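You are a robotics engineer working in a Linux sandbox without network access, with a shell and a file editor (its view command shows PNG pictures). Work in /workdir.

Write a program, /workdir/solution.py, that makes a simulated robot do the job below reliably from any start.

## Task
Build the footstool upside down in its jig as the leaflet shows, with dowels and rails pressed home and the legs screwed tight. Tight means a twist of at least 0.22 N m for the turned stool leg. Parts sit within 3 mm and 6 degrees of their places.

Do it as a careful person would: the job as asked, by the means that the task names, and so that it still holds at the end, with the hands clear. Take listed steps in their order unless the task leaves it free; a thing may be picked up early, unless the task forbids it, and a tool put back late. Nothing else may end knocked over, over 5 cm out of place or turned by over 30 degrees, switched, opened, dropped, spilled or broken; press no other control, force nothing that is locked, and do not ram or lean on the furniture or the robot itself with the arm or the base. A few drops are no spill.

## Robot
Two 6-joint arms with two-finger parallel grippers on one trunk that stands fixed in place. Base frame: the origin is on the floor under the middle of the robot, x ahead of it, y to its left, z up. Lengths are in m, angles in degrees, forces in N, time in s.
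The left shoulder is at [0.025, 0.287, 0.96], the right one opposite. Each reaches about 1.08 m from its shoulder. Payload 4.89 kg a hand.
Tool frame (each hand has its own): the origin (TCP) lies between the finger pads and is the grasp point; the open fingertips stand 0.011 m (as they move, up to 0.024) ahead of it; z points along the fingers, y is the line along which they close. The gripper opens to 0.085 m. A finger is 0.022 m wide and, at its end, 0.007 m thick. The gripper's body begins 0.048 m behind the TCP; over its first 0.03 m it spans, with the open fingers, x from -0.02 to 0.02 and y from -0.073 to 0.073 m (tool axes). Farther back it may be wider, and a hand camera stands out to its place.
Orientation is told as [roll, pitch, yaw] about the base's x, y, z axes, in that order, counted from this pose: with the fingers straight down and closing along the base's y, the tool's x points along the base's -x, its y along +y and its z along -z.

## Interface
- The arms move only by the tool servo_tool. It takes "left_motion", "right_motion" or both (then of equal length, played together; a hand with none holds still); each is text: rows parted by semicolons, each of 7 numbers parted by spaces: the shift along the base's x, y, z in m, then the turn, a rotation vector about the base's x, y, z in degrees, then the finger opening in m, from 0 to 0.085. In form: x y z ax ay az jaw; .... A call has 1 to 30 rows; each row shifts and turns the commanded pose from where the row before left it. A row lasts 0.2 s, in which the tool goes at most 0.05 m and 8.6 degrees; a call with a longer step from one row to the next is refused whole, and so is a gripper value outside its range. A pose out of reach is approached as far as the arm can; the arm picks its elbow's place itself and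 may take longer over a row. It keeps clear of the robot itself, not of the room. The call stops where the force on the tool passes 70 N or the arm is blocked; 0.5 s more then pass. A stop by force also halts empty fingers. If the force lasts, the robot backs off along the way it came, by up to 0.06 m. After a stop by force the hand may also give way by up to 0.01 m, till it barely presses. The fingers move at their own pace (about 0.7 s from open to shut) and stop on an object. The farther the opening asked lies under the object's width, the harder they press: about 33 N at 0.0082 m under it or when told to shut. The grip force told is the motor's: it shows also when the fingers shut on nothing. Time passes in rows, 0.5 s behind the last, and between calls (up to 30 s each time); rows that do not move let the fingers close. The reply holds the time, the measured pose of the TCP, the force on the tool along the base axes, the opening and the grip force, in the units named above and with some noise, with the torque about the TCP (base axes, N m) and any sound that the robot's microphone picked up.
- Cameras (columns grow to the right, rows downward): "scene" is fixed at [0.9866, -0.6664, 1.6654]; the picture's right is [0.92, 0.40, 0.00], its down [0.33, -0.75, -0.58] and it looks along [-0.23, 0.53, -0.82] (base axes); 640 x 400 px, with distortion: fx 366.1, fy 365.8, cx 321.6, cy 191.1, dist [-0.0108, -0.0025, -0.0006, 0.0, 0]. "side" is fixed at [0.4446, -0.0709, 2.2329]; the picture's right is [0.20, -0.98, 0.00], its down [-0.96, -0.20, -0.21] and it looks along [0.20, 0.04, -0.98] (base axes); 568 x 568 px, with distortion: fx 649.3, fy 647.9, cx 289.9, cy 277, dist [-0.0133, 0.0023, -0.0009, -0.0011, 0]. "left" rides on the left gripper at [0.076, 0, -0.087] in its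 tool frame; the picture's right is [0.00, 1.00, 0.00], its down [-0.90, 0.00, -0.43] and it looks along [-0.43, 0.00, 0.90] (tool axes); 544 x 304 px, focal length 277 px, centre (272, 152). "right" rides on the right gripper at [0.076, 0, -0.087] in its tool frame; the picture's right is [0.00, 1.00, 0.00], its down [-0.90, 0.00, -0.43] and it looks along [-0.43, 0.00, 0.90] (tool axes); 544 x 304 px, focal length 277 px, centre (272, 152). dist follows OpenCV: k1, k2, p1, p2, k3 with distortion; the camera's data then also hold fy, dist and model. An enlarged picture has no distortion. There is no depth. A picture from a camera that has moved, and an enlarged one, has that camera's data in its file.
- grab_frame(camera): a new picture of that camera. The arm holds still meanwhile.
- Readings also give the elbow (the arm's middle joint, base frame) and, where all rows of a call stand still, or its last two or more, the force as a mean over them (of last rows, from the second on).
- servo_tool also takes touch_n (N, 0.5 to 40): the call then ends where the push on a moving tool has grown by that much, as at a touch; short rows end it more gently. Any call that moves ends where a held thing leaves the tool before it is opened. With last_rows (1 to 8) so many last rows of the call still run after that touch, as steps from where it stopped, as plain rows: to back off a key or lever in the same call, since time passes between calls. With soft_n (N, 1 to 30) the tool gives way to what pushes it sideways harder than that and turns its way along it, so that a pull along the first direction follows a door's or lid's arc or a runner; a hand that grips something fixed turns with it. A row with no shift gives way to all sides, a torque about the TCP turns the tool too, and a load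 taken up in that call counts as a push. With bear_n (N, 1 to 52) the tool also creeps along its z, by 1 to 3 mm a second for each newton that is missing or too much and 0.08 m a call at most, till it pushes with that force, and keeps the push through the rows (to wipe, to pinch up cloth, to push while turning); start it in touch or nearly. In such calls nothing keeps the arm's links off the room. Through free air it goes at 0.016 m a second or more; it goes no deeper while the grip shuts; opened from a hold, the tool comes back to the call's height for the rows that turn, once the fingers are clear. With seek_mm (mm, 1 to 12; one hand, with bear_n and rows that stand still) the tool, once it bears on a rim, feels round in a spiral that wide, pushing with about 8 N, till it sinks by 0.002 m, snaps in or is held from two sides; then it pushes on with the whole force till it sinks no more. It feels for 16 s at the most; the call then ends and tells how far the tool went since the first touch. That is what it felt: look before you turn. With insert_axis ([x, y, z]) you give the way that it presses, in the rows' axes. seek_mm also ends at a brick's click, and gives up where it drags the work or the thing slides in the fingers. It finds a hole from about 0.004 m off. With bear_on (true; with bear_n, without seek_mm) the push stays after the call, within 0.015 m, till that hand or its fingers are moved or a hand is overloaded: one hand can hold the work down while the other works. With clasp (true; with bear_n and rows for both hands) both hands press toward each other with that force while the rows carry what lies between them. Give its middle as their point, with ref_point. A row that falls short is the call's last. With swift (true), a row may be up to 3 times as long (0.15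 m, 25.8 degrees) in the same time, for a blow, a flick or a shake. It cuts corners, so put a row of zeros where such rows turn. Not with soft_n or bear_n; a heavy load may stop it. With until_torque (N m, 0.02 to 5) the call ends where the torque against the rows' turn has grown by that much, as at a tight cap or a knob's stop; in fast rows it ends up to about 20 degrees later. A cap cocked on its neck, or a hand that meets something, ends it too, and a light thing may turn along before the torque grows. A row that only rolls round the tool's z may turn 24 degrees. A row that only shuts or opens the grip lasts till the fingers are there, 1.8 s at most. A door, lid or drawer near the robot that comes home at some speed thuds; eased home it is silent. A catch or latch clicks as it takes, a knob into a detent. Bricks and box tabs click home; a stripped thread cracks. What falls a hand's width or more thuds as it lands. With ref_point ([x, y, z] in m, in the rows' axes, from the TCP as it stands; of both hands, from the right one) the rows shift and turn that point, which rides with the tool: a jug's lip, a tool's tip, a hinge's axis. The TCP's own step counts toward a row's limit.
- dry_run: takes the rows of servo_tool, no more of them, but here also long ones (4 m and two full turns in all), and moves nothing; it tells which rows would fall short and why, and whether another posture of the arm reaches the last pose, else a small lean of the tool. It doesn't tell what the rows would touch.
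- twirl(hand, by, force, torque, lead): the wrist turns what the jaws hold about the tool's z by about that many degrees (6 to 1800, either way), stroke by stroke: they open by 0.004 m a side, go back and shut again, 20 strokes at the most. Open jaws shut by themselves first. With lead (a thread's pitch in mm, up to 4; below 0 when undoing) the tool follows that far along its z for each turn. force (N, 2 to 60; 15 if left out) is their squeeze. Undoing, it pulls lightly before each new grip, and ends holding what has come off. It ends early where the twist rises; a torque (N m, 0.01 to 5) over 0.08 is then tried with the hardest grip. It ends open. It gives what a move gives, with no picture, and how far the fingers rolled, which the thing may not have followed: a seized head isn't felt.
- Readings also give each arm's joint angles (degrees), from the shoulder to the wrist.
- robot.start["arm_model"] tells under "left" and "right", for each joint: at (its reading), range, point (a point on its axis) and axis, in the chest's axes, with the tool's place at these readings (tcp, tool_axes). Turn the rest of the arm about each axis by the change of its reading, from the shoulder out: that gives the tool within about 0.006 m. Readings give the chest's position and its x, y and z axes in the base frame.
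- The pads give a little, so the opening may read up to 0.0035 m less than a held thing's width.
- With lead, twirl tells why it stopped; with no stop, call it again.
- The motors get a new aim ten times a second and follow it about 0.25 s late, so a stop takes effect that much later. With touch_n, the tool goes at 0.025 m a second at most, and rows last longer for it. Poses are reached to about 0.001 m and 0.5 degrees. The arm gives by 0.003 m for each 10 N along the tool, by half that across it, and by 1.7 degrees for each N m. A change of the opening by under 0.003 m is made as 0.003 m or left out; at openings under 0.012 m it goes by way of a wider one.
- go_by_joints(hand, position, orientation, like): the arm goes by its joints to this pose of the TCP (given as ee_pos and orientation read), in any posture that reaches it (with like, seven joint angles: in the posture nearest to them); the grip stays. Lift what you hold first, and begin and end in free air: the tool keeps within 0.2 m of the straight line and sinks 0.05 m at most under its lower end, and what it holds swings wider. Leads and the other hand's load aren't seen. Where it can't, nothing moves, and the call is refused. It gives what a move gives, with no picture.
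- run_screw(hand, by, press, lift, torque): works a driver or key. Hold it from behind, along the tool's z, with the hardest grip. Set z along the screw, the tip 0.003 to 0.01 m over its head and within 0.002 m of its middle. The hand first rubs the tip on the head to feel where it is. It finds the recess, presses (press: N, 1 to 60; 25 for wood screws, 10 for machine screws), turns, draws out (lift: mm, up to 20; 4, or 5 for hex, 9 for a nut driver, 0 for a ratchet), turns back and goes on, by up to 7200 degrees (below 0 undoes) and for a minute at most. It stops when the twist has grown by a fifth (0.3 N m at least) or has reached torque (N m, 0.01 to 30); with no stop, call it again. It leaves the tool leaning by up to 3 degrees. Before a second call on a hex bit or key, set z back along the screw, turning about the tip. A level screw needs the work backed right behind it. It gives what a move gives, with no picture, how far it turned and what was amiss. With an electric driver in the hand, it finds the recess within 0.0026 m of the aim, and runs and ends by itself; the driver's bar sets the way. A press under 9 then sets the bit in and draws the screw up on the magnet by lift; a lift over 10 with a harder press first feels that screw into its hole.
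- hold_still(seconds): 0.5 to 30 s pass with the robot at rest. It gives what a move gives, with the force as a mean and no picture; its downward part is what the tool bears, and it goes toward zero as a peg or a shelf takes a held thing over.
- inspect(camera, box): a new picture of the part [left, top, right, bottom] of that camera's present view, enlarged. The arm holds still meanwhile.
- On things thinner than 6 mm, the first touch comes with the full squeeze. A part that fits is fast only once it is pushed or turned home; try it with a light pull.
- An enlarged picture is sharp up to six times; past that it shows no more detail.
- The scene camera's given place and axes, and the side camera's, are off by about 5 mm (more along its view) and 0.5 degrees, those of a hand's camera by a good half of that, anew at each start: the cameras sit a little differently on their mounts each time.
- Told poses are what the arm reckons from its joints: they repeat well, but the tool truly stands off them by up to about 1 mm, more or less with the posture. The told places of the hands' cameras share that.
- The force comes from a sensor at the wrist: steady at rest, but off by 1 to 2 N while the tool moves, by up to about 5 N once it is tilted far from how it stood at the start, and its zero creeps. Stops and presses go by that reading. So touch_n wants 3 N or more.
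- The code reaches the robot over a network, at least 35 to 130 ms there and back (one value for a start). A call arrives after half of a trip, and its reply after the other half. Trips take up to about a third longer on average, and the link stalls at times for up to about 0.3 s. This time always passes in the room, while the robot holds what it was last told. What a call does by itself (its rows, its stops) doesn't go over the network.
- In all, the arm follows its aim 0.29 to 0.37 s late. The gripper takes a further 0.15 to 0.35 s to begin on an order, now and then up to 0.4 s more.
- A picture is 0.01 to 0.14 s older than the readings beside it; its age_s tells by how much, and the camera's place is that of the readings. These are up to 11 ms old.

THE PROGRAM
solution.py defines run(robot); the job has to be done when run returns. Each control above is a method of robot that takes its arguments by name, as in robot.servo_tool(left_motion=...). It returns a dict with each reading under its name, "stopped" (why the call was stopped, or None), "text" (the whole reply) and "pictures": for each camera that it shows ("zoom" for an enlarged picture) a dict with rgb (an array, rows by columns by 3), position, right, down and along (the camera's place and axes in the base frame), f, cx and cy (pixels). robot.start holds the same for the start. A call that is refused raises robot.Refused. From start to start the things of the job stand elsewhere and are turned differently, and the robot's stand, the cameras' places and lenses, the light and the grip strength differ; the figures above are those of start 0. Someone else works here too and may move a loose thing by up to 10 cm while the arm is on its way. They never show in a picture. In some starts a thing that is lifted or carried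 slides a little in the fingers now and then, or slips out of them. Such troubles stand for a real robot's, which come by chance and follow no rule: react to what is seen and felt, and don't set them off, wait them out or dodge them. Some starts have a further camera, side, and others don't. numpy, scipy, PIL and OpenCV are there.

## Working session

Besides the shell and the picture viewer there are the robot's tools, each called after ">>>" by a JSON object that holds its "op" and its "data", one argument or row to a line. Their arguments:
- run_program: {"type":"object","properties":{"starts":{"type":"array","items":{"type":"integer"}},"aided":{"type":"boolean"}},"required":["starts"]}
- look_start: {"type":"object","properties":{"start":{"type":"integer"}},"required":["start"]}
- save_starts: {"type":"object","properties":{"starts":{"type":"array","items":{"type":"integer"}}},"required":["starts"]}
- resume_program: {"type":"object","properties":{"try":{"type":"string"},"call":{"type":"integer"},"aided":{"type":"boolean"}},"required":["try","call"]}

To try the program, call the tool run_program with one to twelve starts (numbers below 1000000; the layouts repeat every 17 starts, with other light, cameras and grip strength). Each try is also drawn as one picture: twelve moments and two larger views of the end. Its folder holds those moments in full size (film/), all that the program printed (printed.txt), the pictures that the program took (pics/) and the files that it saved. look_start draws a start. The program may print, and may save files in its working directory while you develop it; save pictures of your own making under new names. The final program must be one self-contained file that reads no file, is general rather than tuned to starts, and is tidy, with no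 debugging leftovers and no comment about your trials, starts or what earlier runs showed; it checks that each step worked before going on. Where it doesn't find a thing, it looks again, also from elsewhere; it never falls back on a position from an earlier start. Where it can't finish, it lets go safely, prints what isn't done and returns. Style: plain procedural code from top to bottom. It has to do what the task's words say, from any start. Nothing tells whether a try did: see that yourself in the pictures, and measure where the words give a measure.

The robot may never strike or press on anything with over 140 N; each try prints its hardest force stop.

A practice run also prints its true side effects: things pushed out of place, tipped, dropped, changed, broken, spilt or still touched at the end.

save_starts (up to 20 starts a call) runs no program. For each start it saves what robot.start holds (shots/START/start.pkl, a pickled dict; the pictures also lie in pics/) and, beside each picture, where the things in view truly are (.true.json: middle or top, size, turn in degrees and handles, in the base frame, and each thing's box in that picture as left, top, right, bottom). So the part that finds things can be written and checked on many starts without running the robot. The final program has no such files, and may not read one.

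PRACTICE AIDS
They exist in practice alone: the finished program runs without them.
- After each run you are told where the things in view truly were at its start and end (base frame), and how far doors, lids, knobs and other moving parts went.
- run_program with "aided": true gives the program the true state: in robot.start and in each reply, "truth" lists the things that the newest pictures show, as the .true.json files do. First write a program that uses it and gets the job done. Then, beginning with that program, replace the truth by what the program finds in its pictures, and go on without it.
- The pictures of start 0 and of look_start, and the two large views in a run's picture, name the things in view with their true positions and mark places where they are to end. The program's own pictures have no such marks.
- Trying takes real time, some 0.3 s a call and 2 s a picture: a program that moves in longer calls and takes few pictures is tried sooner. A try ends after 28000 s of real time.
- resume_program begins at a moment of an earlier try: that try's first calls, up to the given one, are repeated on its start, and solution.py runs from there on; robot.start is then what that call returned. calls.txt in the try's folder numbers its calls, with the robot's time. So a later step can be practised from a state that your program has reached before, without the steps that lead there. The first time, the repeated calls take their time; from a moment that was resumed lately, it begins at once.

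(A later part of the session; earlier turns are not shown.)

```bash
cd /workdir; cat src/70_handling.py src/80_run.py
```

```text
# ---------------------------------------------------------------- picking up and putting down

def approach(hand, tool):
    """Goes in along the fingers to a pose, and stops if something is in the way. The wrist's reading is
    unsteady at a long reach, so a touch counts only when it comes again."""
    touches = 0
    for targets in (way_in(hand, tool)[2:0:-1], [tool]):
        while (send(hand, steps_through([tool_now(hand), *targets], 0.005) + still(1), touch_n=5 + 2 * touches)
               and length(tool_now(hand)[:3, 3] - targets[-1][:3, 3]) > 0.003):
            touches, targets = touches + 1, targets[-1:]
            if touches > 2:
                raise Trouble("the fingers met something on the way", tool[:3, 3])


def grip_firmly(hand, kind, width):
    """Shuts the fingers and checks that what they hold is about as wide as it should be."""
    opening = job.opening[hand]
    set_opening(hand, 0.0)
    if abs(job.reading[hand + "_grip_width"] - width) > 0.003 + 0.1 * width:
        set_opening(hand, opening)
        raise Trouble(f"the fingers did not close on the {kind}", tool_now(hand)[:3, 3])


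def centred(grip, planned):
    """A grip as the flat pads allow it: a part can only slide along them and swing between them."""
    off = inverse(planned) @ grip
    return planned @ pose(off[:3, 3] * (1, 0, 1), turn_between(np.eye(4), off) * (0, 1, 0))


def pick(plan):
    """Takes a last look at a part from close by, grips it and lifts it a little."""
    hand, part, grip = plan.hand, plan.part, plan.grip
    part.tried.append(grip)
    job.snapped = False
    part.pose, spot = part.pose @ plan.spin, part.pose[:3, 3]
    job.opening[hand] = grip.opening
    travel(hand, way_in(hand, part.pose @ grip.askew @ grip.pose)[-1], 0.03)
    view, just_looked, job.just_looked = look(hand), job.just_looked, False
    found = fit(part, [view], (0.003, 0.003, 0.0003, 0.5, 0.5, 3))
    if found.score < (0.1 if just_looked else 0.2):
        raise Trouble(f"the {part.kind} is not where it was", spot)
    part.pose = found.pose
    if not just_looked and has_changed(view, spot):
        raise Trouble("something has been moved", spot)
    approach(hand, part.pose @ grip.askew @ grip.pose)
    grip_firmly(hand, part.kind, grip.width)
    origin = part.pose @ grip.askew
    job.hold = SimpleNamespace(hand=hand, part=part, grip=centred(inverse(origin) @ tool_now(hand), grip.pose),
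                               planned=grip.pose, width=job.reading[hand + "_grip_width"], origin=origin)
    move(hand, shifted(tool_now(hand), 0.02 * UP), 0.007)


def release(hand):
    """Opens the fingers and draws them back."""
    job.hold, width = None, job.hold.width
    set_opening(hand, width + JAW_ROOM + 0.001)
    move(hand, backed(tool_now(hand), 0.05), 0.015)


def lower(hand, tool, touch):
    """Goes gently down to a pose, or till the push is that many newtons."""
    return move(hand, tool, max(0.001, length(tool[:3, 3] - tool_now(hand)[:3, 3]) / 28), touch_n=touch)


def drag(push):
    """Slides a part along with a light push of the shut fingertips on its top, and looks where it went."""
    job.opening[push.hand] = 0.0
    travel(push.hand, shifted(push.tool, 0.025 * UP), 0.03)
    move(push.hand, shifted(push.tool, 0.006 * UP), 0.005)
    lower(push.hand, shifted(push.tool, -0.005 * UP), 4)
    pressing = shifted(tool_now(push.hand), -0.002 * UP)
    send(push.hand, steps_through([tool_now(push.hand), pressing, shifted(pressing, push.slide)], 0.0025) + still(1))
    move(push.hand, shifted(tool_now(push.hand), 0.03 * UP), 0.007)
    look_again(push.tool[:3, 3])


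def put_down(goal):
    """Stands the held part down in a pose."""
    hand, part = job.hold.hand, job.hold.part
    travel(hand, shifted(goal, 0.025 * UP) @ job.hold.grip)
    move(hand, shifted(goal, 0.015 * UP) @ job.hold.grip)
    lower(hand, shifted(goal, -0.002 * UP) @ job.hold.grip, 4)
    release(hand)
    part.pose = goal


# ---------------------------------------------------------------- setting a part in its place

def sights(part, goal):
    """What the watching camera enlarges: the foot of a part over its place, or both ends of a rail."""
    reach = 0.7 * part.shape.corners[:, 0].max() if "rail" in part.kind else 0
    low = bottom_of(part) if part.kind == "leg" else part.pose[2, 3]
    height = 0.7 * low + 0.3 * bottom_of(new_thing(part.kind, goal)) - goal[2, 3]
    return shifted(goal, height * UP)[:3, 3] + np.unique([-reach, reach])[:, None] * goal[:3, 0]


def post_watcher(hand, part, goal):
    """Takes a hand's camera to where it has a clear side view of a part, across the other hand's fingers."""
    target, tool = sights(part, goal).mean(axis=0), tool_now(OTHER[hand])
    points = apply(part.pose, part.shape.corners)
    points = points[points[:, 2] < points[:, 2].min() + 0.005][::3]
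    points = np.vstack([points, points + 0.006 * UP, points - 0.01 * UP, sights(part, goal)])
    centres, radii = robot_balls(OTHER[hand])
    now = tool_now(hand) @ CAMERA
    eyes = [now[:3, 3]] if unit(target - now[:3, 3]) @ now[:3, 2] > 0.97 and length(target - now[:3, 3]) < 0.5 else []
    stays = len(eyes)
    eyes += [target + far * unit(out + slope * UP) for far in (0.27, 0.35, 0.44) for slope in (0.4, 0.6, 0.9)
             for out in circle(24) if length(target + far * out - BASE[hand]) < 1.0]
    costs = []
    for eye in eyes:
        rays, line = unit(points - eye), unit(eye - target)
        along = rays @ (centres - eye).T
        covered = (dot(centres - eye, centres - eye) - along ** 2 < radii ** 2) & (along < length(points - eye)[:, None])
        covered = covered.any(axis=1) | hidden(points, eye, without(job.things, part))
        costs.append(3 * covered.mean() - 1.5 * min(abs(line @ tool[:3, 1]), 0.7) + line[2]
                     + 2 * length(eye - target) + 0.5 * length(eye - now[:3, 3])
                     + 4 * max(MIRROR[hand] * (eye - target)[1], 0))
    if stays and costs[0] < min(costs) + 0.5:
        return True
    return aim_camera(hand, [eyes[k] for k in np.argsort(costs)[:80]], target)


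def stool_views(hand, part, goal, watched):
    """Views of a part. The stool is lined up on the working hand's view, and the watcher's views on the stool."""
    own = look(hand)
    follow_seat([own])
    if not watched:
        return [own]
    views = [look(OTHER[hand], point, 0.035 if part.kind == "dowel" else 0.055) for point in sights(part, goal)]
    spread = (0.0015, 0.0015, 0.0002, 0.2, 0.2, 0.1)
    motion = best_motion(without(stool(), part), views, job.things, spread, REACHES, camera_pose(views[0])).motion
    for view in views:
        view.correction = inverse(motion)
    return [own] + views


def find_in_hand(views):
    """Finds how the held part sits between the fingers, which may have let it slide or swing."""
    hold, tool = job.hold, tool_now(job.hold.hand)
    pads, believed, found = tool @ pose((0, 0, 0.015)), tool @ inverse(centred(hold.grip, hold.planned)), []
    for slide, swing in sorted(grid((0, 0.005, -0.005, 0.01), (0, 7, -7, 14, -14)).tolist(),
                               key=lambda start: abs(start[0]) * 1000 + abs(start[1])):
        hold.part.pose = shifted(turned(believed, swing * pads[:3, 1], pads[:3, 3]), -slide * UP)
        found.append(fit(hold.part, views, (0.003, 0.0001, 0.003, 0.02, 5, 0.1), REACHES, pads))
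        found[-1].merit = found[-1].score + 0.5 * found[-1].firmness - 0.1 * (len(found) > 1)
        if found[0].merit > 0.72:
            break
    best = max(found, key=lambda thing: thing.merit)
    hold.part.pose = best.pose if best.score > 0.3 else believed
    hold.grip = inverse(hold.part.pose) @ tool
    if best.score <= 0.3:
        raise Trouble(f"the {hold.part.kind} has turned in the fingers", tool[:3, 3])


def set_in(place, goal):
    """Lines the held part up over its place, lowers it, and lets go once it is seen to be engaged."""
    hand, part, rules = job.hold.hand, job.hold.part, HANDLING[place.kind]
    others, local = without(job.things, part), inverse(job.seat.pose) @ goal

    def part_at(height):
        return shifted(job.seat.pose @ local, height * UP)

    def tool_at(height):
        return part_at(height) @ job.hold.grip

    def part_height():
        return part.pose[2, 3] - part_at(0)[2, 3]

    travel(hand, tool_at(rules.meets + 0.025), 0.03)
    move(hand, tool_at(rules.meets + 0.015))
    watched = post_watcher(OTHER[hand], part, goal)
    find_in_hand(stool_views(hand, part, part_at(0), watched))
    for attempt in range(4):
        for _ in range(3):
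            joints, reached = solve_arm(hand, np.array([tool_at(rules.meets + 0.01), tool_at(rules.engaged)]))
            if not reached.all() or arm_clearance(hand, joints, job.hold.width, others).min() < 0:
                raise Trouble(f"the {part.kind} sits badly in the fingers", goal[:3, 3])
            move(hand, tool_at(rules.meets + 0.01), 0.01)
            move(hand, tool_at(rules.meets + 0.005), 0.002)
            find_in_hand(stool_views(hand, part, part_at(0), watched))
            off = apply(part.pose, part.shape.corners) - apply(part_at(part_height()), part.shape.corners)
            if length(off).max() < 0.0006 + 0.005 * part.shape.radius:
                break
        heights = np.arange(0, rules.engaged, 0.001)
        gaps = arm_clearance(hand, solve_arm(hand, np.array([tool_at(h) for h in heights]))[0], job.hold.width, others)
        floor = heights[gaps < 0.0015].max(initial=-0.002)
        move(hand, tool_at(rules.meets + 0.002), 0.001)
        lower(hand, tool_at(floor), rules.touch)
        if part_height() > rules.engaged and attempt:
            send(hand, still(3), bear_n=rules.touch + 3, seek_mm=3, insert_axis=[0, 0, -1])
        if part_height() < rules.engaged + 0.001:
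            height = height_in(place, stool_views(hand, part, part_at(0), watched), part)
            if height is not None and height < rules.engaged + 0.002:
                release(hand)
                place.part, part.pose = part, shifted(job.seat.pose @ place.local, height * UP)
                return
        move(hand, shifted(tool_now(hand), (rules.meets + 0.01 - part_height()) * UP), 0.005)
        find_in_hand(stool_views(hand, part, part_at(0), watched))
    raise Trouble(f"the {part.kind} does not go into its place", goal[:3, 3])


# ---------------------------------------------------------------- pressing and screwing home

def press(place, spots, force):
    """Pushes a part down with shut fingertips, on one of the spots of its top."""
    goal, top = job.seat.pose @ place.local, place.part.shape.corners[:, 2].max()
    push = plan_push(apply(goal, [(x, y, top) for x, y in spots]), place.part)
    if push is None:
        raise Trouble(f"the {place.kind} cannot be reached for pressing", goal[:3, 3])
    over = top_of(place.part) - goal[2, 3] - top
    job.opening[push.hand] = 0.0
    travel(push.hand, shifted(push.tool, (over + 0.015) * UP), 0.03)
    move(push.hand, shifted(push.tool, (over + 0.004) * UP), 0.005)
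    lower(push.hand, shifted(push.tool, -(0.004 + force / 2000) * UP), force)
    lifted = shifted(push.tool, (over + 0.02) * UP)
    send(push.hand, steps_through([tool_now(push.hand), lifted, backed(lifted, 0.04)], 0.01) + still(1))
    return push.hand


def twist_on(leg, hand):
    """The torque with which a hand turns a leg clockwise, as its wrist reads it."""
    lever = tool_now(hand)[:3, 3] - leg.pose[:3, 3]
    return job.reading[hand + "_wrist_torque"][2] + np.cross(lever, job.reading[hand + "_force"])[2]


def screw_tight(place):
    """Turns a leg clockwise, stroke by stroke, till the fingers twist it well beyond what counts as tight."""
    leg, seat_before = place.part, job.seat.pose
    hand, stroke = plan_strokes(leg, job.seat.pose @ place.local)
    job.opening[hand] = 0.05
    travel(hand, backed(stroke[0], 0.05), 0.03)
    follow_seat([look(hand)])
    stroke = job.seat.pose @ inverse(seat_before) @ stroke
    angles = np.arange(len(stroke)) * length(turn_between(stroke[0], stroke[1]))
    sinking = (angles / 360 * THREAD_PITCH + np.minimum(angles / 60, 1) * 0.001)[:, None]
    rows, wanted = steps_through(shifted(stroke, -sinking * UP), swing=8.5), TIGHT + 0.12
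    approach(hand, stroke[0])
    for _ in range(int(7 * 360 / angles[-1]) + 4):
        grip_firmly(hand, "leg", 0.03)
        if not send(hand, rows, until_torque=TIGHT + 0.03):
            set_opening(hand, 0.04)
            send(hand, [-row for row in rows[::-1]] + still(1))
            continue
        twists = []
        for _ in range(3):
            move(hand, turned(tool_now(hand), -2.5 * UP, leg.pose[:3, 3]))
            twists.append(twist_on(leg, hand))
        set_opening(hand, 0.04)
        if np.median(twists) - twist_on(leg, hand) > wanted:
            move(hand, backed(tool_now(hand), 0.05), 0.015)
            return hand
        reached = np.argmin([length(turn_between(tool, tool_now(hand))) for tool in stroke])
        send(hand, steps_through([tool_now(hand), *stroke[:reached + 1][::-1]], swing=8.5) + still(1))
        wanted = max(wanted - 0.03, TIGHT + 0.04)
    raise Trouble("the leg does not come tight", leg.pose[:3, 3])


def is_home(place, hand):
    """Looks whether a part is all the way down in its place."""
    goal, part = job.seat.pose @ place.local, place.part
    height = height_in(place, stool_views(hand, part, goal, post_watcher(OTHER[hand], part, goal)), part)
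    if height is None:
        raise Trouble(f"the {place.kind} is not seen in its place", goal[:3, 3])
    place.done = height <= 0.0015
    part.pose = shifted(job.seat.pose @ place.local, (0 if place.done else height) * UP)
    return place.done


def finish(place, hand=None):
    """Brings a part that is engaged in its place all the way home. Dowels and rails snap as they get there;
    a block mostly slides there by itself."""
    if place.kind == "leg":
        hand = screw_tight(place)
    elif place.kind == "block":
        if hand and is_home(place, hand):
            return
        hand = press(place, [(0.02, -0.012), (-0.02, -0.012), (0, -0.016)], 20)
    else:
        end = place.part.shape.corners[:, 0].max() / 2
        for x in (0, 0) if place.kind == "dowel" else (0, end, -end):
            if hand is None or not job.snapped:
                hand = press(place, [(x, 0)], 40)
    job.snapped = False
    if not is_home(place, hand):
        raise Trouble(f"the {place.kind} does not go home", place.part.pose[:3, 3])


# ---------------------------------------------------------------- the job

def carry_aside(plan):
    pick(plan)
    put_down(plan.goal)
    plan.part.tried, plan.part.shifts = [], plan.part.shifts + 1
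    if plan.part.kind == "block" and not is_upright(plan.part):
        job.things = without(job.things, plan.part)
        look_again(plan.goal[:3, 3])


def stand_aside(things, keep_clear):
    """Puts the first of the things that can be moved in a free spot, and tells whether there was one."""
    for thing in things:
        plan = thing.shifts < 4 and can_be_taken(thing) and plan_aside(thing, [job.seat, thing, *keep_clear])
        if plan:
            carry_aside(plan)
            return True
    return False


def work_free(parts):
    """Makes one of the parts easier to get at: moves what is in the way, or slides it out. False if it cannot."""
    in_the_way = [blockers(part, can_be_taken) for part in parts]
    if any(stand_aside(things, parts) for things in sorted(in_the_way, key=len)):
        return True
    for part in parts:
        push = part.shifts < 6 and not can_be_taken(part) and plan_drag(part)
        if push:
            part.shifts += 1
            drag(push)
            return True
    in_the_way = sum(in_the_way + [blockers(part, plan_drag) for part in parts], [])
    return any(stand_aside([thing] + blockers(thing, can_be_taken), parts) for thing in in_the_way)


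def next_step():
    """Does the next thing that can be done; False if there is none."""
    places = open_places()
    for place in places:
        if place.part:
            finish(place)
            return True
    for part in loose():
        part.stances = {}
    parts = loose(places[0].kind)
    covers = [leg for leg in loose("leg") if not is_upright(leg) and bottom_of(leg) > job.bench_z + 0.005]
    for cover in sorted(covers, key=lambda leg: -top_of(leg)) if any(map(missing, PARTS)) else ():
        spot = cover.pose[:3, 3]
        if stand_aside([cover], loose()):
            look_again(spot)
            return True
    if not parts:
        return False
    base = min(BASE.values(), key=lambda base: sum(length(part.pose[:3, 3] - base) for part in parts))
    places.sort(key=lambda place: -length((job.seat.pose @ place.local)[:3, 3] - base))
    for place in places:
        plan = plan_fitting(parts, place)
        if plan:
            pick(plan)
            set_in(place, plan.goal)
            finish(place, plan.hand)
            return True
    plan = any(map(can_be_taken, parts)) and plan_regrip(parts, places)
    if plan:
        carry_aside(plan)
        return True
    near_seat = [part for part in without(loose(), *parts) if distance(job.seat, part.pose[:3, 3]) < 0.1]
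    return stand_aside(parts, []) or work_free(parts) or stand_aside(near_seat, parts)


def clear_hands():
    """Puts a held part back, or else down where it is, and draws the hands out from among the parts."""
    if job.hold:
        hand = job.hold.hand
        try:
            move(hand, shifted(tool_now(hand), 0.02 * UP), 0.007)
            put_down(job.hold.origin)
        except Trouble:
            if job.hold:
                lower(hand, shifted(tool_now(hand), (job.bench_z - bottom_of(job.hold.part)) * UP), 4)
                release(hand)
    for hand in HANDS:
        if arm_clearance(hand, [joints_now(hand)], job.opening[hand], job.things, other_arm=False)[0] < 0.012:
            move(hand, backed(tool_now(hand), 0.05), 0.005, touch_n=10)


def build():
    """Works through the leaflet's steps; after a step that went wrong it clears the hands and looks again."""
    spot, stuck = None, 0
    for _ in range(4 * len(job.places)):
        if stuck > 3 or not open_places():
            return
        try:
            if spot is not None:
                clear_hands()
                look_again(spot)
            spot, kind = None, open_places()[0].kind
            stuck = 0 if next_step() else stuck + 1
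            if stuck:
                raise Trouble(f"no {kind} is to be had", (loose(kind) + [job.seat])[0].pose[:3, 3])
        except Trouble as trouble:
            print(f"Looking again: {trouble.args[0]}.")
            spot = trouble.args[1]


def run(robot):
    vars(job).update(
        robot=robot, reading=robot.start, plain=robot.start["pictures"], chance=np.random.default_rng(0),
        opening=dict.fromkeys(HANDS, OPEN), mount=dict.fromkeys(HANDS, np.eye(4)), bench_warmth=dict.fromkeys(HANDS, 0),
        bench_z=BENCH_HEIGHT, bench_front=MAP_CORNER[0], things=[], seat=None, hold=None, snapped=False,
        places=[SimpleNamespace(kind=kind, local=local, part=None, done=False)
                for kind in PARTS for local in HANDLING[kind].places])
    for stage in (survey, build, clear_hands, lambda: park("left"), lambda: park("right")):
        try:
            if job.seat or stage is not build:
                stage()
        except (Trouble, robot.Refused) as trouble:
            print(f"Stopped: {trouble.args[0]}.")
    undone = [place.kind for place in job.places if not place.done]
    print("Not done: " + ", ".join(f"{undone.count(kind)} x {kind}" for kind in PARTS if kind in undone) + "."
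          if undone else "The footstool is built.")
```

```bash
cd /workdir; sed -n 228,245p src/10_geometry.py; sed -n 1,45p src/20_robot.py; cat dev/hooks.py dev/pre_stress.py dev/lg.sh dev/rec.py dev/ed.py
```

```text
    result = np.zeros(len(points), dtype=bool)
    rays = points - eye
    for thing in things:
        to_middle = thing.pose[:3, 3] - eye
        share = np.clip(rays @ to_middle / dot(rays, rays), 0, 1)
        near = np.flatnonzero(length(share[:, None] * rays - to_middle) < thing.shape.radius)
        if len(near):
            room = thing.shape.bounds - 0.0003 - FACETS @ apply(inverse(thing.pose), eye)
            speed = rays[near] @ thing.pose[:3, :3] @ FACETS.T + 1e-12
            enter = np.where(speed < 0, room / speed, 0).max(axis=1)
            leave = np.where(speed > 0, room / speed, 1 - 0.001 / length(rays[near])[:, None]).min(axis=1)
            result[near] |= enter < leave
    return result


# ---------------------------------------------------------------- the robot's body

BASE = {"left": np.array([0.06, 0.42, 0.96]), "right": np.array([0.06, -0.42, 0.96])}
MIRROR = {"left": -1, "right": 1}
UPPER_ARM, FOREARM, WRIST_OFFSET, WRIST, TOOL = 0.425, 0.392, 0.134, 0.100, 0.242
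JOINT_RANGE = np.radians([[-100, -85, 7, 15, 25, -171], [100, 108, 158, 255, 155, 171]])
CAMERA = pose((0.0764, 0, -0.0866), (0, -25.5, 0)) @ pose(turn=(0, 0, 90))
FINGERS_DOWN = pose(turn=(0, 180, 0))


def arm_layout(hand, joints):
    """The tool's poses, and points along the arm's links, for rows of joint angles in radians."""
    swing, shoulder, elbow, pitch, tilt, roll = np.asarray(joints).T[..., None]
    side = MIRROR[hand]
    ahead = np.cos(swing) * (1, 0, 0) + np.sin(swing) * (0, side, 0)
    inward = side * np.cross(UP, ahead)
    lean = shoulder + elbow - pitch
    wrist_axis = np.cos(lean) * ahead - np.sin(lean) * UP
    z = np.cos(tilt) * inward - np.sin(tilt) * (np.cos(lean) * UP + np.sin(lean) * ahead)
    x = -np.cos(roll) * wrist_axis - side * np.sin(roll) * np.cross(z, wrist_axis)
    at_elbow = BASE[hand] + UPPER_ARM * (np.sin(shoulder) * ahead + np.cos(shoulder) * UP)
    at_wrist = at_elbow + FOREARM * (np.sin(shoulder + elbow) * ahead + np.cos(shoulder + elbow) * UP)
    at_hand = at_wrist + WRIST_OFFSET * inward + WRIST * wrist_axis
    tools = np.zeros(x.shape[:-1] + (4, 4))
    tools[..., :3, :] = np.stack([x, np.cross(z, x), z, at_hand + TOOL * z], axis=-1)
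    tools[..., 3, 3] = 1
    links = [(BASE[hand] + 0.138 * inward, at_elbow + 0.138 * inward, 0.065, 7),
             (at_elbow, at_wrist, 0.052, 9),
             (at_wrist - 0.03 * inward, at_wrist + 0.06 * inward, 0.05, 3),
             (at_hand - 0.13 * wrist_axis, at_hand - 0.05 * wrist_axis, 0.048, 3),
             (at_hand - 0.03 * z, at_hand + 0.06 * z, 0.047, 3)]
    centres = np.stack([a + (b - a) * k for a, b, _, count in links for k in np.linspace(0, 1, count)], axis=-2)
    return tools, centres, np.concatenate([[radius] * count for _, _, radius, count in links])


def solve_arm(hand, tools):
    """Joint angles for a stack of tool poses, with the elbow up, and which of them can be reached."""
    side, z = MIRROR[hand], tools[..., :3, 2]
    at_hand = tools[..., :3, 3] - TOOL * z - BASE[hand]
    swing = (np.arctan2(side * at_hand[..., 1], at_hand[..., 0])
             - np.arcsin(np.minimum(WRIST_OFFSET / length(at_hand[..., :2]), 1)))
    ahead = np.stack([np.cos(swing), side * np.sin(swing), 0 * swing], axis=-1)
    tilt = np.arccos(np.clip(side * dot(z, np.cross(UP, ahead)), -1, 1))
    lean = np.arctan2(-dot(z, ahead), -z[..., 2])
    out, high = dot(at_hand, ahead) - WRIST * np.cos(lean), at_hand[..., 2] + WRIST * np.sin(lean)


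# ================================================================ DEV HOOKS (not part of the final program)
import base64, io, os, pickle, time, traceback, zlib
np.set_printoptions(precision=4, suppress=True, linewidth=200)
D = SimpleNamespace(call=0, f=None, depth=0, t=0.0, truth=None, n=0, fits=[], troubles=0)
_GRIPS = [g for k in HANDLING for g in HANDLING[k].grips]
_IDS = {id(s): ("s", k) for k, s in SHAPES.items()} | {id(g): ("g", i) for i, g in enumerate(_GRIPS)}


class _P(pickle.Pickler):
    def persistent_id(self, o):
        return _IDS.get(id(o))


class _U(pickle.Unpickler):
    def persistent_load(self, p):
        return SHAPES[p[1]] if p[0] == "s" else _GRIPS[min(p[1], len(_GRIPS) - 1)]


def dumps(o):
    b = io.BytesIO(); _P(b).dump(o); return zlib.compress(b.getvalue())


def loads(b):
    return _U(io.BytesIO(zlib.decompress(b))).load()


def snapshot(full=False):
    keep = {id(t): t.stances for t in job.things}
    for t in job.things: t.stances = {}
    s = {k: v for k, v in vars(job).items() if k not in ("robot", "plain", "reading", "inset")}
    s["reading"] = {k: v for k, v in job.reading.items() if k not in ("pictures", "arm_model")}
    if full:
        s["inset"] = np.uint8(np.clip(job.inset / CELL, 0, 255))
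        s["plain"] = {h: {k: (np.zeros(v.shape, np.uint8) if k == "rgb" else v) for k, v in job.plain[h].items()} for h in HANDS}
    s["call"] = D.call
    b = dumps(s)
    for t in job.things: t.stances = keep[id(t)]
    return b


def log(*a):
    if D.f:
        D.f.write(f"[{D.call} t={D.t:.0f} cpu={time.process_time():.0f}] " + "  " * D.depth + " ".join(str(x) for x in a) + "\n"); D.f.flush()


def mm(v):
    return "(" + ",".join(f"{x*1000:.1f}" for x in np.ravel(v)) + ")"


def dg(v):
    return "(" + ",".join(f"{x:.1f}" for x in np.ravel(v)) + ")"


class Proxy:
    def __init__(self, robot):
        self.r, self.start, self.Refused = robot, robot.start, robot.Refused

    def __getattr__(self, name):
        def call(**kw):
            try:
                r = getattr(self.r, name)(**kw)
            except self.r.Refused as e:
                log("REFUSED", name, e); raise
            D.call += 1; D.t = r.get("t", D.t)
            if r.get("truth"): D.truth = r["truth"]
            opts = {k: v for k, v in kw.items() if not k.endswith("motion")}
            if name not in ("grab_frame", "inspect"):
                hand = kw.get("hand") or ("left" if "left_motion" in kw else "right")
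                heard = [l for l in r["text"].split("\n") if "heard" in l]
                if r["stopped"] or heard or opts or VERBOSE:
                    log("~", name, hand, opts, "STOP:" + r["stopped"] if r["stopped"] else "", heard or "", "p", mm(r[hand + "_ee_pos"]), "F", dg(r[hand + "_force"]),
                        "M", np.round(r[hand + "_wrist_torque"], 2), "w", mm(r[hand + "_grip_width"]))
            return r
        return call


def truth_of(kind, p):
    key = {"dowel": "dowel", "long rail": "long", "short rail": "short", "block": "block", "leg": "leg"}[kind]
    c = [t for t in (D.truth or []) if key in t["name"] and "centre" in t]
    if not c: return ""
    t = min(c, key=lambda t: length(np.array(t["centre"]) - p))
    return f"truth{mm(t['centre'])} tilt {t.get('tilt')} yaw {t.get('yaw')}"


def about(part):
    c = apply(part.pose, (part.shape.corners.max(0) + part.shape.corners.min(0)) / 2)
    return f"{part.kind}{mm(c)} z{np.round(part.pose[:3, 2], 3)} " + truth_of(part.kind, c)


def wrap(name, before=None, after=None):
    if name not in globals(): return
    f = globals()[name]

    def g(*a, **k):
        if before: log(name, before(*a, **k))
        D.depth += 1
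        try:
            r = f(*a, **k)
        except Trouble as e:
            D.depth -= 1; log(name, "TROUBLE", e.args[0]); raise
        D.depth -= 1
        if after:
            s = after(r, *a, **k)
            if s is not None: log(name, "->", s)
        return r
    globals()[name] = g


def fits():
    if not D.fits: return ""
    b = max(D.fits, key=lambda t: getattr(t, "merit", t.score + 0.3 * t.firmness))
    return f"[{len(D.fits)}: s{b.score:.2f} f{b.firmness:.2f} n{b.evidence}]" if b.score > 0.15 else ""


def record(tag, views, extra=None):
    D.fits = []
    if D.f:
        os.makedirs("rec", exist_ok=True)
        open(f"rec/{D.call:04d}_{tag}.pkl", "wb").write(pickle.dumps(dict(
            state=snapshot(), views=[(v.hand, v.call, v.reading, v.correction, v.picture) for v in views], extra=extra, truth=D.truth)))
    return ""


def _tag_view(v, hand, picture):
    v.call, v.reading = D.call, {k: x for k, x in job.reading.items() if k not in ("pictures", "arm_model", "truth", "text")}
    v.picture = {k: x for k, x in picture.items() if k != "rgb"}
    v.rgb = picture["rgb"]


def grip_text(grip):
    return f"grip(cost {grip.cost:.1f} tilt {np.degrees(np.arccos(-grip.pose[2, 2])):.0f} p{mm(grip.pose[:3, 3])} lean {length(turn_between(np.eye(4), grip.askew)):.0f})"


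def install():
    wrap("read_picture", None, _tag_view)
    wrap("survey", lambda: "", lambda r: "\n   " + "\n   ".join(about(t) for t in loose()) + f"\n   missing {[(k, missing(k)) for k in RESTS if missing(k)]} seat {mm(job.seat.pose[:3, 3])}")
    wrap("look_again", lambda s: mm(s), lambda r, s: f"missing {[(k, missing(k)) for k in RESTS if missing(k)]}\n   " + "\n   ".join(about(t) for t in loose() if length(t.pose[:2, 3] - s[:2]) < 0.2))
    wrap("take_stock", lambda v, *a: record("stock", v) + str(len(v)))
    wrap("pick", lambda p: f"{p.hand} {about(p.part)} {grip_text(p.grip)} cost {p.cost:.1f} goal {mm(p.goal[:3, 3])}", lambda r, p: f"width {mm(job.hold.width)} " + D.seen)
    wrap("has_changed", lambda v, s: record("changed", [v], s), lambda r, *a: r or None)
    wrap("fit", None, lambda r, t, v, *a, **k: setattr(D, "seen", f"look s{r.score:.2f} n{r.evidence} moved {mm(r.pose[:3, 3] - t.pose[:3, 3])}"))
    wrap("put_down", lambda g: mm(g[:3, 3]))
    wrap("set_in", lambda pl, g: f"{pl.kind} {mm(g[:3, 3])}", lambda r, pl, g: about(pl.part))
    wrap("post_watcher", None, lambda r, h, *a: f"{r} {mm((tool_now(h) @ CAMERA)[:3, 3])}")
    wrap("stool_views", None, lambda r, *a: "corr " + " ".join(mm(apply(v.correction, a[2][:3, 3]) - a[2][:3, 3]) for v in r[:2]) + f" seat {mm(job.seat.pose[:3, 3])} yaw {turn_between(np.eye(4), job.seat.pose)[2]:.2f}")
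    wrap("find_in_hand", lambda v, *a: record("hand", v), lambda r, *a: f"{about(job.hold.part)} off {mm((inverse(job.hold.planned) @ job.hold.grip)[:3, 3])} {dg(turn_between(np.eye(4), inverse(job.hold.planned) @ job.hold.grip))} " + fits())
    wrap("height_in", lambda pl, v, *a: record("height", v, ([p is pl for p in job.places].index(True), len(a))), lambda r, pl, v, *a: None if r is None and not a and not fits() else ("None" if r is None else mm(r)) + " " + fits())
    wrap("fit", None, lambda r, *a, **k: D.fits.append(r))
    wrap("fit", None, lambda r, t, v, *a, **k: f"{t.kind} moved {mm(r.pose[:3, 3] - t.pose[:3, 3])} {dg(turn_between(t.pose, r.pose))} score {r.score:.2f} firm {r.firmness:.2f} ev {r.evidence}" if len(v) <= 3 else None)
    wrap("press", lambda pl, s, f: f"{pl.kind} {s[0]} {f}")
    wrap("drag", lambda p: f"{p.hand} {mm(p.tool[:3, 3])} z{p.tool[:3, 2]} slide {mm(p.slide)}")
    wrap("screw_tight", lambda pl, *a: "")
    wrap("twist_on", None, lambda r, *a: round(r, 2))
    wrap("is_home", None, lambda r, pl, *a: f"{r} {about(pl.part)}")
    wrap("clear_hands", lambda: setattr(D, "troubles", D.troubles + 1) or "")
    wrap("park", lambda h: h)
    wrap("stand_aside", lambda t, *a: [x.kind for x in t], lambda r, *a: r)
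    wrap("plan_regrip", lambda *a: "")
    for name in EXTRA_WRAPS:
        wrap(name, lambda *a, **k: "", lambda r, *a, **k: str(r)[:80].replace("\n", " "))
    step = globals()["next_step"]

    def next_step_():
        os.makedirs("state", exist_ok=True)
        open(f"state/{D.call:04d}.bin", "wb").write(snapshot(True))
        log("=== STEP", {k: sum(int(p.done) for p in job.places if p.kind == k) for k in PARTS})
        if STOP_WHEN and eval(STOP_WHEN): raise SystemExit
        return step()
    globals()["next_step"] = next_step_


_real_run = run


def run(robot):
    D.f = open("dbg.txt", "w")
    D.truth = robot.start.get("truth")
    install()
    if STATE:
        def restore():
            s = loads(base64.b64decode(STATE))
            s["inset"] = np.float32(s["inset"]) * CELL
            D.call = s.pop("call"); s.pop("reading")
            vars(job).update(s)
        globals()["survey"] = restore
        robot.start.setdefault("pictures", {})
    try:
        exec(PRELUDE, globals())
        _real_run(Proxy(robot))
    except SystemExit:
        pass
    except Exception:
        log(traceback.format_exc()); print(traceback.format_exc()[-1500:])
    log("END", {k: sum(int(p.done) for p in job.places if p.kind == k) for k in PARTS})
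_send, _next = send, next_step
S = SimpleNamespace(rng=np.random.default_rng(), left={"dowel": 2, "long rail": 1, "short rail": 1, "block": 2, "leg": 1},
                    p={"dowel": 0.3, "long rail": 0.45, "short rail": 0.45, "block": 0.4, "leg": 0.35}, fails=0)
def send(hand, steps, **o):
    if holds(hand) and not o and len(steps) > 10 and length(np.sum(steps, axis=0)[:3]) > 0.06:
        hold = job.hold; kind = hold.part.kind
        if S.left[kind] and S.rng.random() < S.p[kind]:
            S.left[kind] -= 1
            k = int(S.rng.integers(2, len(steps) - 1))
            _send(hand, steps[:k])
            job.hold, job.things = None, without(job.things, hold.part)
            job.opening[hand] = hold.width + 0.012
            _send(hand, list(steps[k:k + 2]) + still(2))
            spot = (tool_now(hand) @ inverse(hold.grip))[:3, 3]
            log("TEST DROP", kind, mm(spot))
            job.opening[hand] = 0.0
            raise Trouble(f"test: {kind} let fall", spot)
    return _send(hand, steps, **o)
def next_step():
    ok = _next()
    S.fails = 0 if ok else S.fails + 1
    if S.fails >= 2:
        todo = open_places(); kind = todo[0].kind
        log("TEST STUCK", kind, len(todo)); print("STUCK on", kind, len(todo))
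        for p in todo:
            p.done = True
            if kind == "block":
                job.places[[q is p for q in job.places].index(True) + 4].done = True
        PARTS[kind] -= missing(kind); S.fails = 0
        return True
    return ok
#!/bin/bash
# lg.sh RUN FROM TO [extra grep -v]
awk -v a=${2:-0} -v b=${3:-99999} '/^\[/{split(substr($1,2),x," "); c=x[1]+0} c>=a && c<=b' /workdir/runs/$1/dbg.txt | grep -v "~ servo_tool [a-z]* {} *  p" | grep -v "fit -> \|find_in_hand $\|height_in $\|has_changed $\| park \|${4:-zzzz}" | sed -e 's/; the commanded pose now lies.*tool got//' -e 's/the force on the tool changed by as much as was asked/touch/' -e 's/ cpu=[0-9]*//' -e 's/~ servo_tool/~/' -e 's/stopped in //' -e 's/ (\(left\|right\) hand)//' | cut -c1-${W:-200}
"""Offline access to records made by the hooks."""
from lib import *
import lib, json
STATE='';STOP_WHEN='';VERBOSE=False;PRELUDE='';EXTRA_WRAPS=[]
_h=open('/workdir/dev/hooks.py').read()
exec(_h[:_h.index('_real_run = run')],globals())
def rdir(r): return glob.glob(f'/workdir/runs/{r}')[0] if glob.glob(f'/workdir/runs/{r}') else glob.glob(f'/workdir/runs/{r}*')[0]
def load_rec(r,name):
    d=rdir(r); f=name if name.startswith('/') else glob.glob(f'{d}/rec/{name}*')[0]
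    R=pickle.load(open(f,'rb')); s=loads(R['state']); s.pop('call'); vars(job).update(s); now=job.reading
    V=[]
    files=sorted((x for x in glob.glob(f'{d}/pics/*.png') if not os.path.basename(x).startswith('000')),key=lambda x:int(os.path.basename(x).split('_')[0]))
    calls=[int(l.split()[0]) for l in open(d+'/calls.txt') if 'grab_frame' in l or 'inspect' in l]
    byc=dict(zip(calls[::-1],files[::-1]))
    for hand,call,reading,corr,pic in R['views']:
        p=[byc[call]]
        pic=dict(pic,rgb=cv2.imread(p[0])[:,:,::-1].copy()); job.reading=reading
        v=read_picture(hand,pic); v.rgb=pic['rgb']; v.correction=corr; v.call=call; v.reading=reading; V.append(v)
    job.reading=now
    return V,R
def overlay(v,things,sc=2,mask=True,hi=None):
    im=draw(v,things,sc,job.things+[t for t in things if not any(t is x for x in job.things)] if hi is None else job.things)
    if mask:
        e=cv2.Canny(cv2.resize(np.uint8(v.seen)*255,None,fx=sc,fy=sc,interpolation=cv2.INTER_NEAREST),50,100); im[e>0]=(255,0,255)
    return im
def load_state(r,c):
    s=loads(open(f'{rdir(r)}/state/{c:04d}.bin','rb').read()); s['inset']=np.float32(s['inset'])*CELL; s.pop('call'); vars(job).update(s)
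if __name__=='__main__':
    ims=[]
    for name in sys.argv[2:]:
        V,R=load_rec(sys.argv[1],name)
        ims+=[overlay(v,job.things,1.5) for v in V]
    sheet(ims,'/workdir/v/a.png',2)
import glob
def rep(old,new,count=1):
    hits=[f for f in sorted(glob.glob('/workdir/src/*.py')) if old in open(f).read()]
    assert len(hits)==1,(hits,old[:60])
    s=open(hits[0]).read(); assert count==0 or s.count(old)==count,(s.count(old),old[:60])
    open(hits[0],'w').write(s.replace(old,new))
def func(name,new):
    """Replaces a whole top-level function."""
    import re
    for f in sorted(glob.glob('/workdir/src/*.py')):
        s=open(f).read(); m=re.search(r'^def '+name+r'\(.*?(?=^\S|\Z)',s,re.S|re.M) if '\ndef '+name+'(' in '\n'+s else None
        if m:
            i=m.start(); j=re.compile(r'^[^\s)]',re.M).search(s,s.index('\n',i)+1); j=j.start() if j else len(s)
            open(f,'w').write(s[:i]+(new.strip('\n')+'\n\n\n' if new.strip() else '')+s[j:]); return
    raise KeyError(name)
```

```bash
cd /workdir; ls runs | tail -30; ls runs/018* | head -40; df -h . | tail -1
```

```text
015_start10
015_start17
015_start6
015_start9
016_start1
016_start12
016_start13
016_start17
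016_start6
016_start9
017_start0
017_start10
017_start11
017_start12
017_start14
017_start15
017_start16
017_start3
017_start4
017_start5
017_start7
017_start8
018_start14
018_start15
018_start2
018_start3
018_start4
018_start5
018_start6
018_start7
runs/018_start14:
calls.txt
dbg.txt
film
film.png
pics
printed.txt
rec
solution.py
state

runs/018_start15:
calls.txt
dbg.txt
film
film.png
pics
printed.txt
rec
solution.py
state

runs/018_start2:
calls.txt
dbg.txt
film
film.png
pics
printed.txt
rec
solution.py
state

runs/018_start3:
calls.txt
dbg.txt
film
film.png
pics
printed.txt
/dev/vda        252G  4.0G   78G   5% /
```

```bash
cd /workdir; cat runs/018_start14/printed.txt; grep -n "TROUBLE\|TEST\|STEP" runs/018_start14/dbg.txt | grep -v "^.*  *[a-z_]* TROUBLE" | cut -c1-150 | head -70
```

```text
Looking again: test: dowel let fall.
Looking again: the fingers did not close on the dowel.
Looking again: the dowel is not where it was.
Looking again: test: dowel let fall.
Looking again: test: short rail let fall.
Looking again: the dowel is not where it was.
Looking again: the fingers did not close on the dowel.
Looking again: test: block let fall.
Looking again: the fingers did not close on the dowel.
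Looking again: the fingers did not close on the dowel.
Looking again: the fingers did not close on the dowel.
Looking again: the fingers did not close on the dowel.
Looking again: test: block let fall.
Looking again: the fingers met something on the way.
Looking again: test: long rail let fall.
Looking again: test: leg let fall.
The footstool is built.
59:[54 t=127 cpu=17] === STEP {'dowel': 0, 'long rail': 0, 'short rail': 0, 'block': 0, 'leg': 0}
119:[90 t=204 cpu=19] === STEP {'dowel': 1, 'long rail': 0, 'short rail': 0, 'block': 0, 'leg': 0}
136:[101 t=239 cpu=24]   TEST DROP dowel (828.4,79.1,1050.6)
164:[112 t=267 cpu=29] === STEP {'dowel': 1, 'long rail': 0, 'short rail': 0, 'block': 0, 'leg': 0}
214:[144 t=358 cpu=54] === STEP {'dowel': 1, 'long rail': 0, 'short rail': 0, 'block': 0, 'leg': 0}
275:[181 t=458 cpu=62] === STEP {'dowel': 2, 'long rail': 0, 'short rail': 0, 'block': 0, 'leg': 0}
325:[209 t=514 cpu=68] === STEP {'dowel': 3, 'long rail': 0, 'short rail': 0, 'block': 0, 'leg': 0}
381:[241 t=597 cpu=72] === STEP {'dowel': 4, 'long rail': 0, 'short rail': 0, 'block': 0, 'leg': 0}
438:[274 t=658 cpu=76] === STEP {'dowel': 5, 'long rail': 0, 'short rail': 0, 'block': 0, 'leg': 0}
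491:[328 t=794 cpu=120] === STEP {'dowel': 5, 'long rail': 0, 'short rail': 0, 'block': 0, 'leg': 0}
541:[357 t=878 cpu=125] === STEP {'dowel': 6, 'long rail': 0, 'short rail': 0, 'block': 0, 'leg': 0}
591:[385 t=932 cpu=130] === STEP {'dowel': 7, 'long rail': 0, 'short rail': 0, 'block': 0, 'leg': 0}
608:[395 t=984 cpu=153]   TEST DROP dowel (753.1,157.9,856.4)
640:[423 t=1055 cpu=174] === STEP {'dowel': 7, 'long rail': 0, 'short rail': 0, 'block': 0, 'leg': 0}
657:[431 t=1099 cpu=187]     TEST DROP short rail (799.0,319.6,818.8)
674:[441 t=1121 cpu=193] === STEP {'dowel': 7, 'long rail': 0, 'short rail': 0, 'block': 0, 'leg': 0}
690:[451 t=1149 cpu=201] === STEP {'dowel': 7, 'long rail': 0, 'short rail': 0, 'block': 0, 'leg': 0}
726:[483 t=1233 cpu=221] === STEP {'dowel': 7, 'long rail': 0, 'short rail': 0, 'block': 0, 'leg': 0}
742:[492 t=1281 cpu=236]     TEST DROP block (739.7,-359.3,957.3)
762:[501 t=1296 cpu=237] === STEP {'dowel': 7, 'long rail': 0, 'short rail': 0, 'block': 0, 'leg': 0}
791:[519 t=1348 cpu=239] === STEP {'dowel': 7, 'long rail': 0, 'short rail': 0, 'block': 0, 'leg': 0}
820:[537 t=1399 cpu=241] === STEP {'dowel': 7, 'long rail': 0, 'short rail': 0, 'block': 0, 'leg': 0}
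849:[555 t=1450 cpu=244] === STEP {'dowel': 7, 'long rail': 0, 'short rail': 0, 'block': 0, 'leg': 0}
878:[573 t=1502 cpu=246] === STEP {'dowel': 7, 'long rail': 0, 'short rail': 0, 'block': 0, 'leg': 0}
900:[585 t=1566 cpu=281] === STEP {'dowel': 7, 'long rail': 0, 'short rail': 0, 'block': 0, 'leg': 0}
919:[594 t=1618 cpu=316]     TEST DROP block (696.8,-350.5,822.8)
993:[683 t=1834 cpu=398] === STEP {'dowel': 7, 'long rail': 0, 'short rail': 0, 'block': 0, 'leg': 0}
1009:[694 t=1895 cpu=402] === STEP {'dowel': 7, 'long rail': 0, 'short rail': 0, 'block': 0, 'leg': 0}
1079:[736 t=1963 cpu=405] === STEP {'dowel': 8, 'long rail': 0, 'short rail': 0, 'block': 0, 'leg': 0}
1132:[769 t=2029 cpu=408] === STEP {'dowel': 8, 'long rail': 1, 'short rail': 0, 'block': 0, 'leg': 0}
1153:[784 t=2068 cpu=409] === STEP {'dowel': 8, 'long rail': 1, 'short rail': 0, 'block': 0, 'leg': 0}
1165:[792 t=2088 cpu=410]   TEST DROP long rail (690.8,50.1,817.6)
1180:[801 t=2104 cpu=411] === STEP {'dowel': 8, 'long rail': 1, 'short rail': 0, 'block': 0, 'leg': 0}
1196:[809 t=2124 cpu=411] === STEP {'dowel': 8, 'long rail': 2, 'short rail': 0, 'block': 0, 'leg': 0}
1247:[841 t=2184 cpu=414] === STEP {'dowel': 8, 'long rail': 2, 'short rail': 1, 'block': 0, 'leg': 0}
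1299:[873 t=2239 cpu=416] === STEP {'dowel': 8, 'long rail': 2, 'short rail': 2, 'block': 0, 'leg': 0}
1365:[905 t=2299 cpu=418] === STEP {'dowel': 8, 'long rail': 2, 'short rail': 2, 'block': 1, 'leg': 0}
1418:[929 t=2345 cpu=421] === STEP {'dowel': 8, 'long rail': 2, 'short rail': 2, 'block': 2, 'leg': 0}
1475:[956 t=2411 cpu=424] === STEP {'dowel': 8, 'long rail': 2, 'short rail': 2, 'block': 3, 'leg': 0}
1528:[980 t=2459 cpu=426] === STEP {'dowel': 8, 'long rail': 2, 'short rail': 2, 'block': 4, 'leg': 0}
1620:[1045 t=2658 cpu=429] === STEP {'dowel': 8, 'long rail': 2, 'short rail': 2, 'block': 4, 'leg': 1}
1633:[1053 t=2680 cpu=429]   TEST DROP leg (860.6,-51.0,900.9)
1651:[1064 t=2709 cpu=432] === STEP {'dowel': 8, 'long rail': 2, 'short rail': 2, 'block': 4, 'leg': 1}
1738:[1126 t=2898 cpu=435] === STEP {'dowel': 8, 'long rail': 2, 'short rail': 2, 'block': 4, 'leg': 2}
1852:[1196 t=3086 cpu=439] === STEP {'dowel': 8, 'long rail': 2, 'short rail': 2, 'block': 4, 'leg': 3}
```

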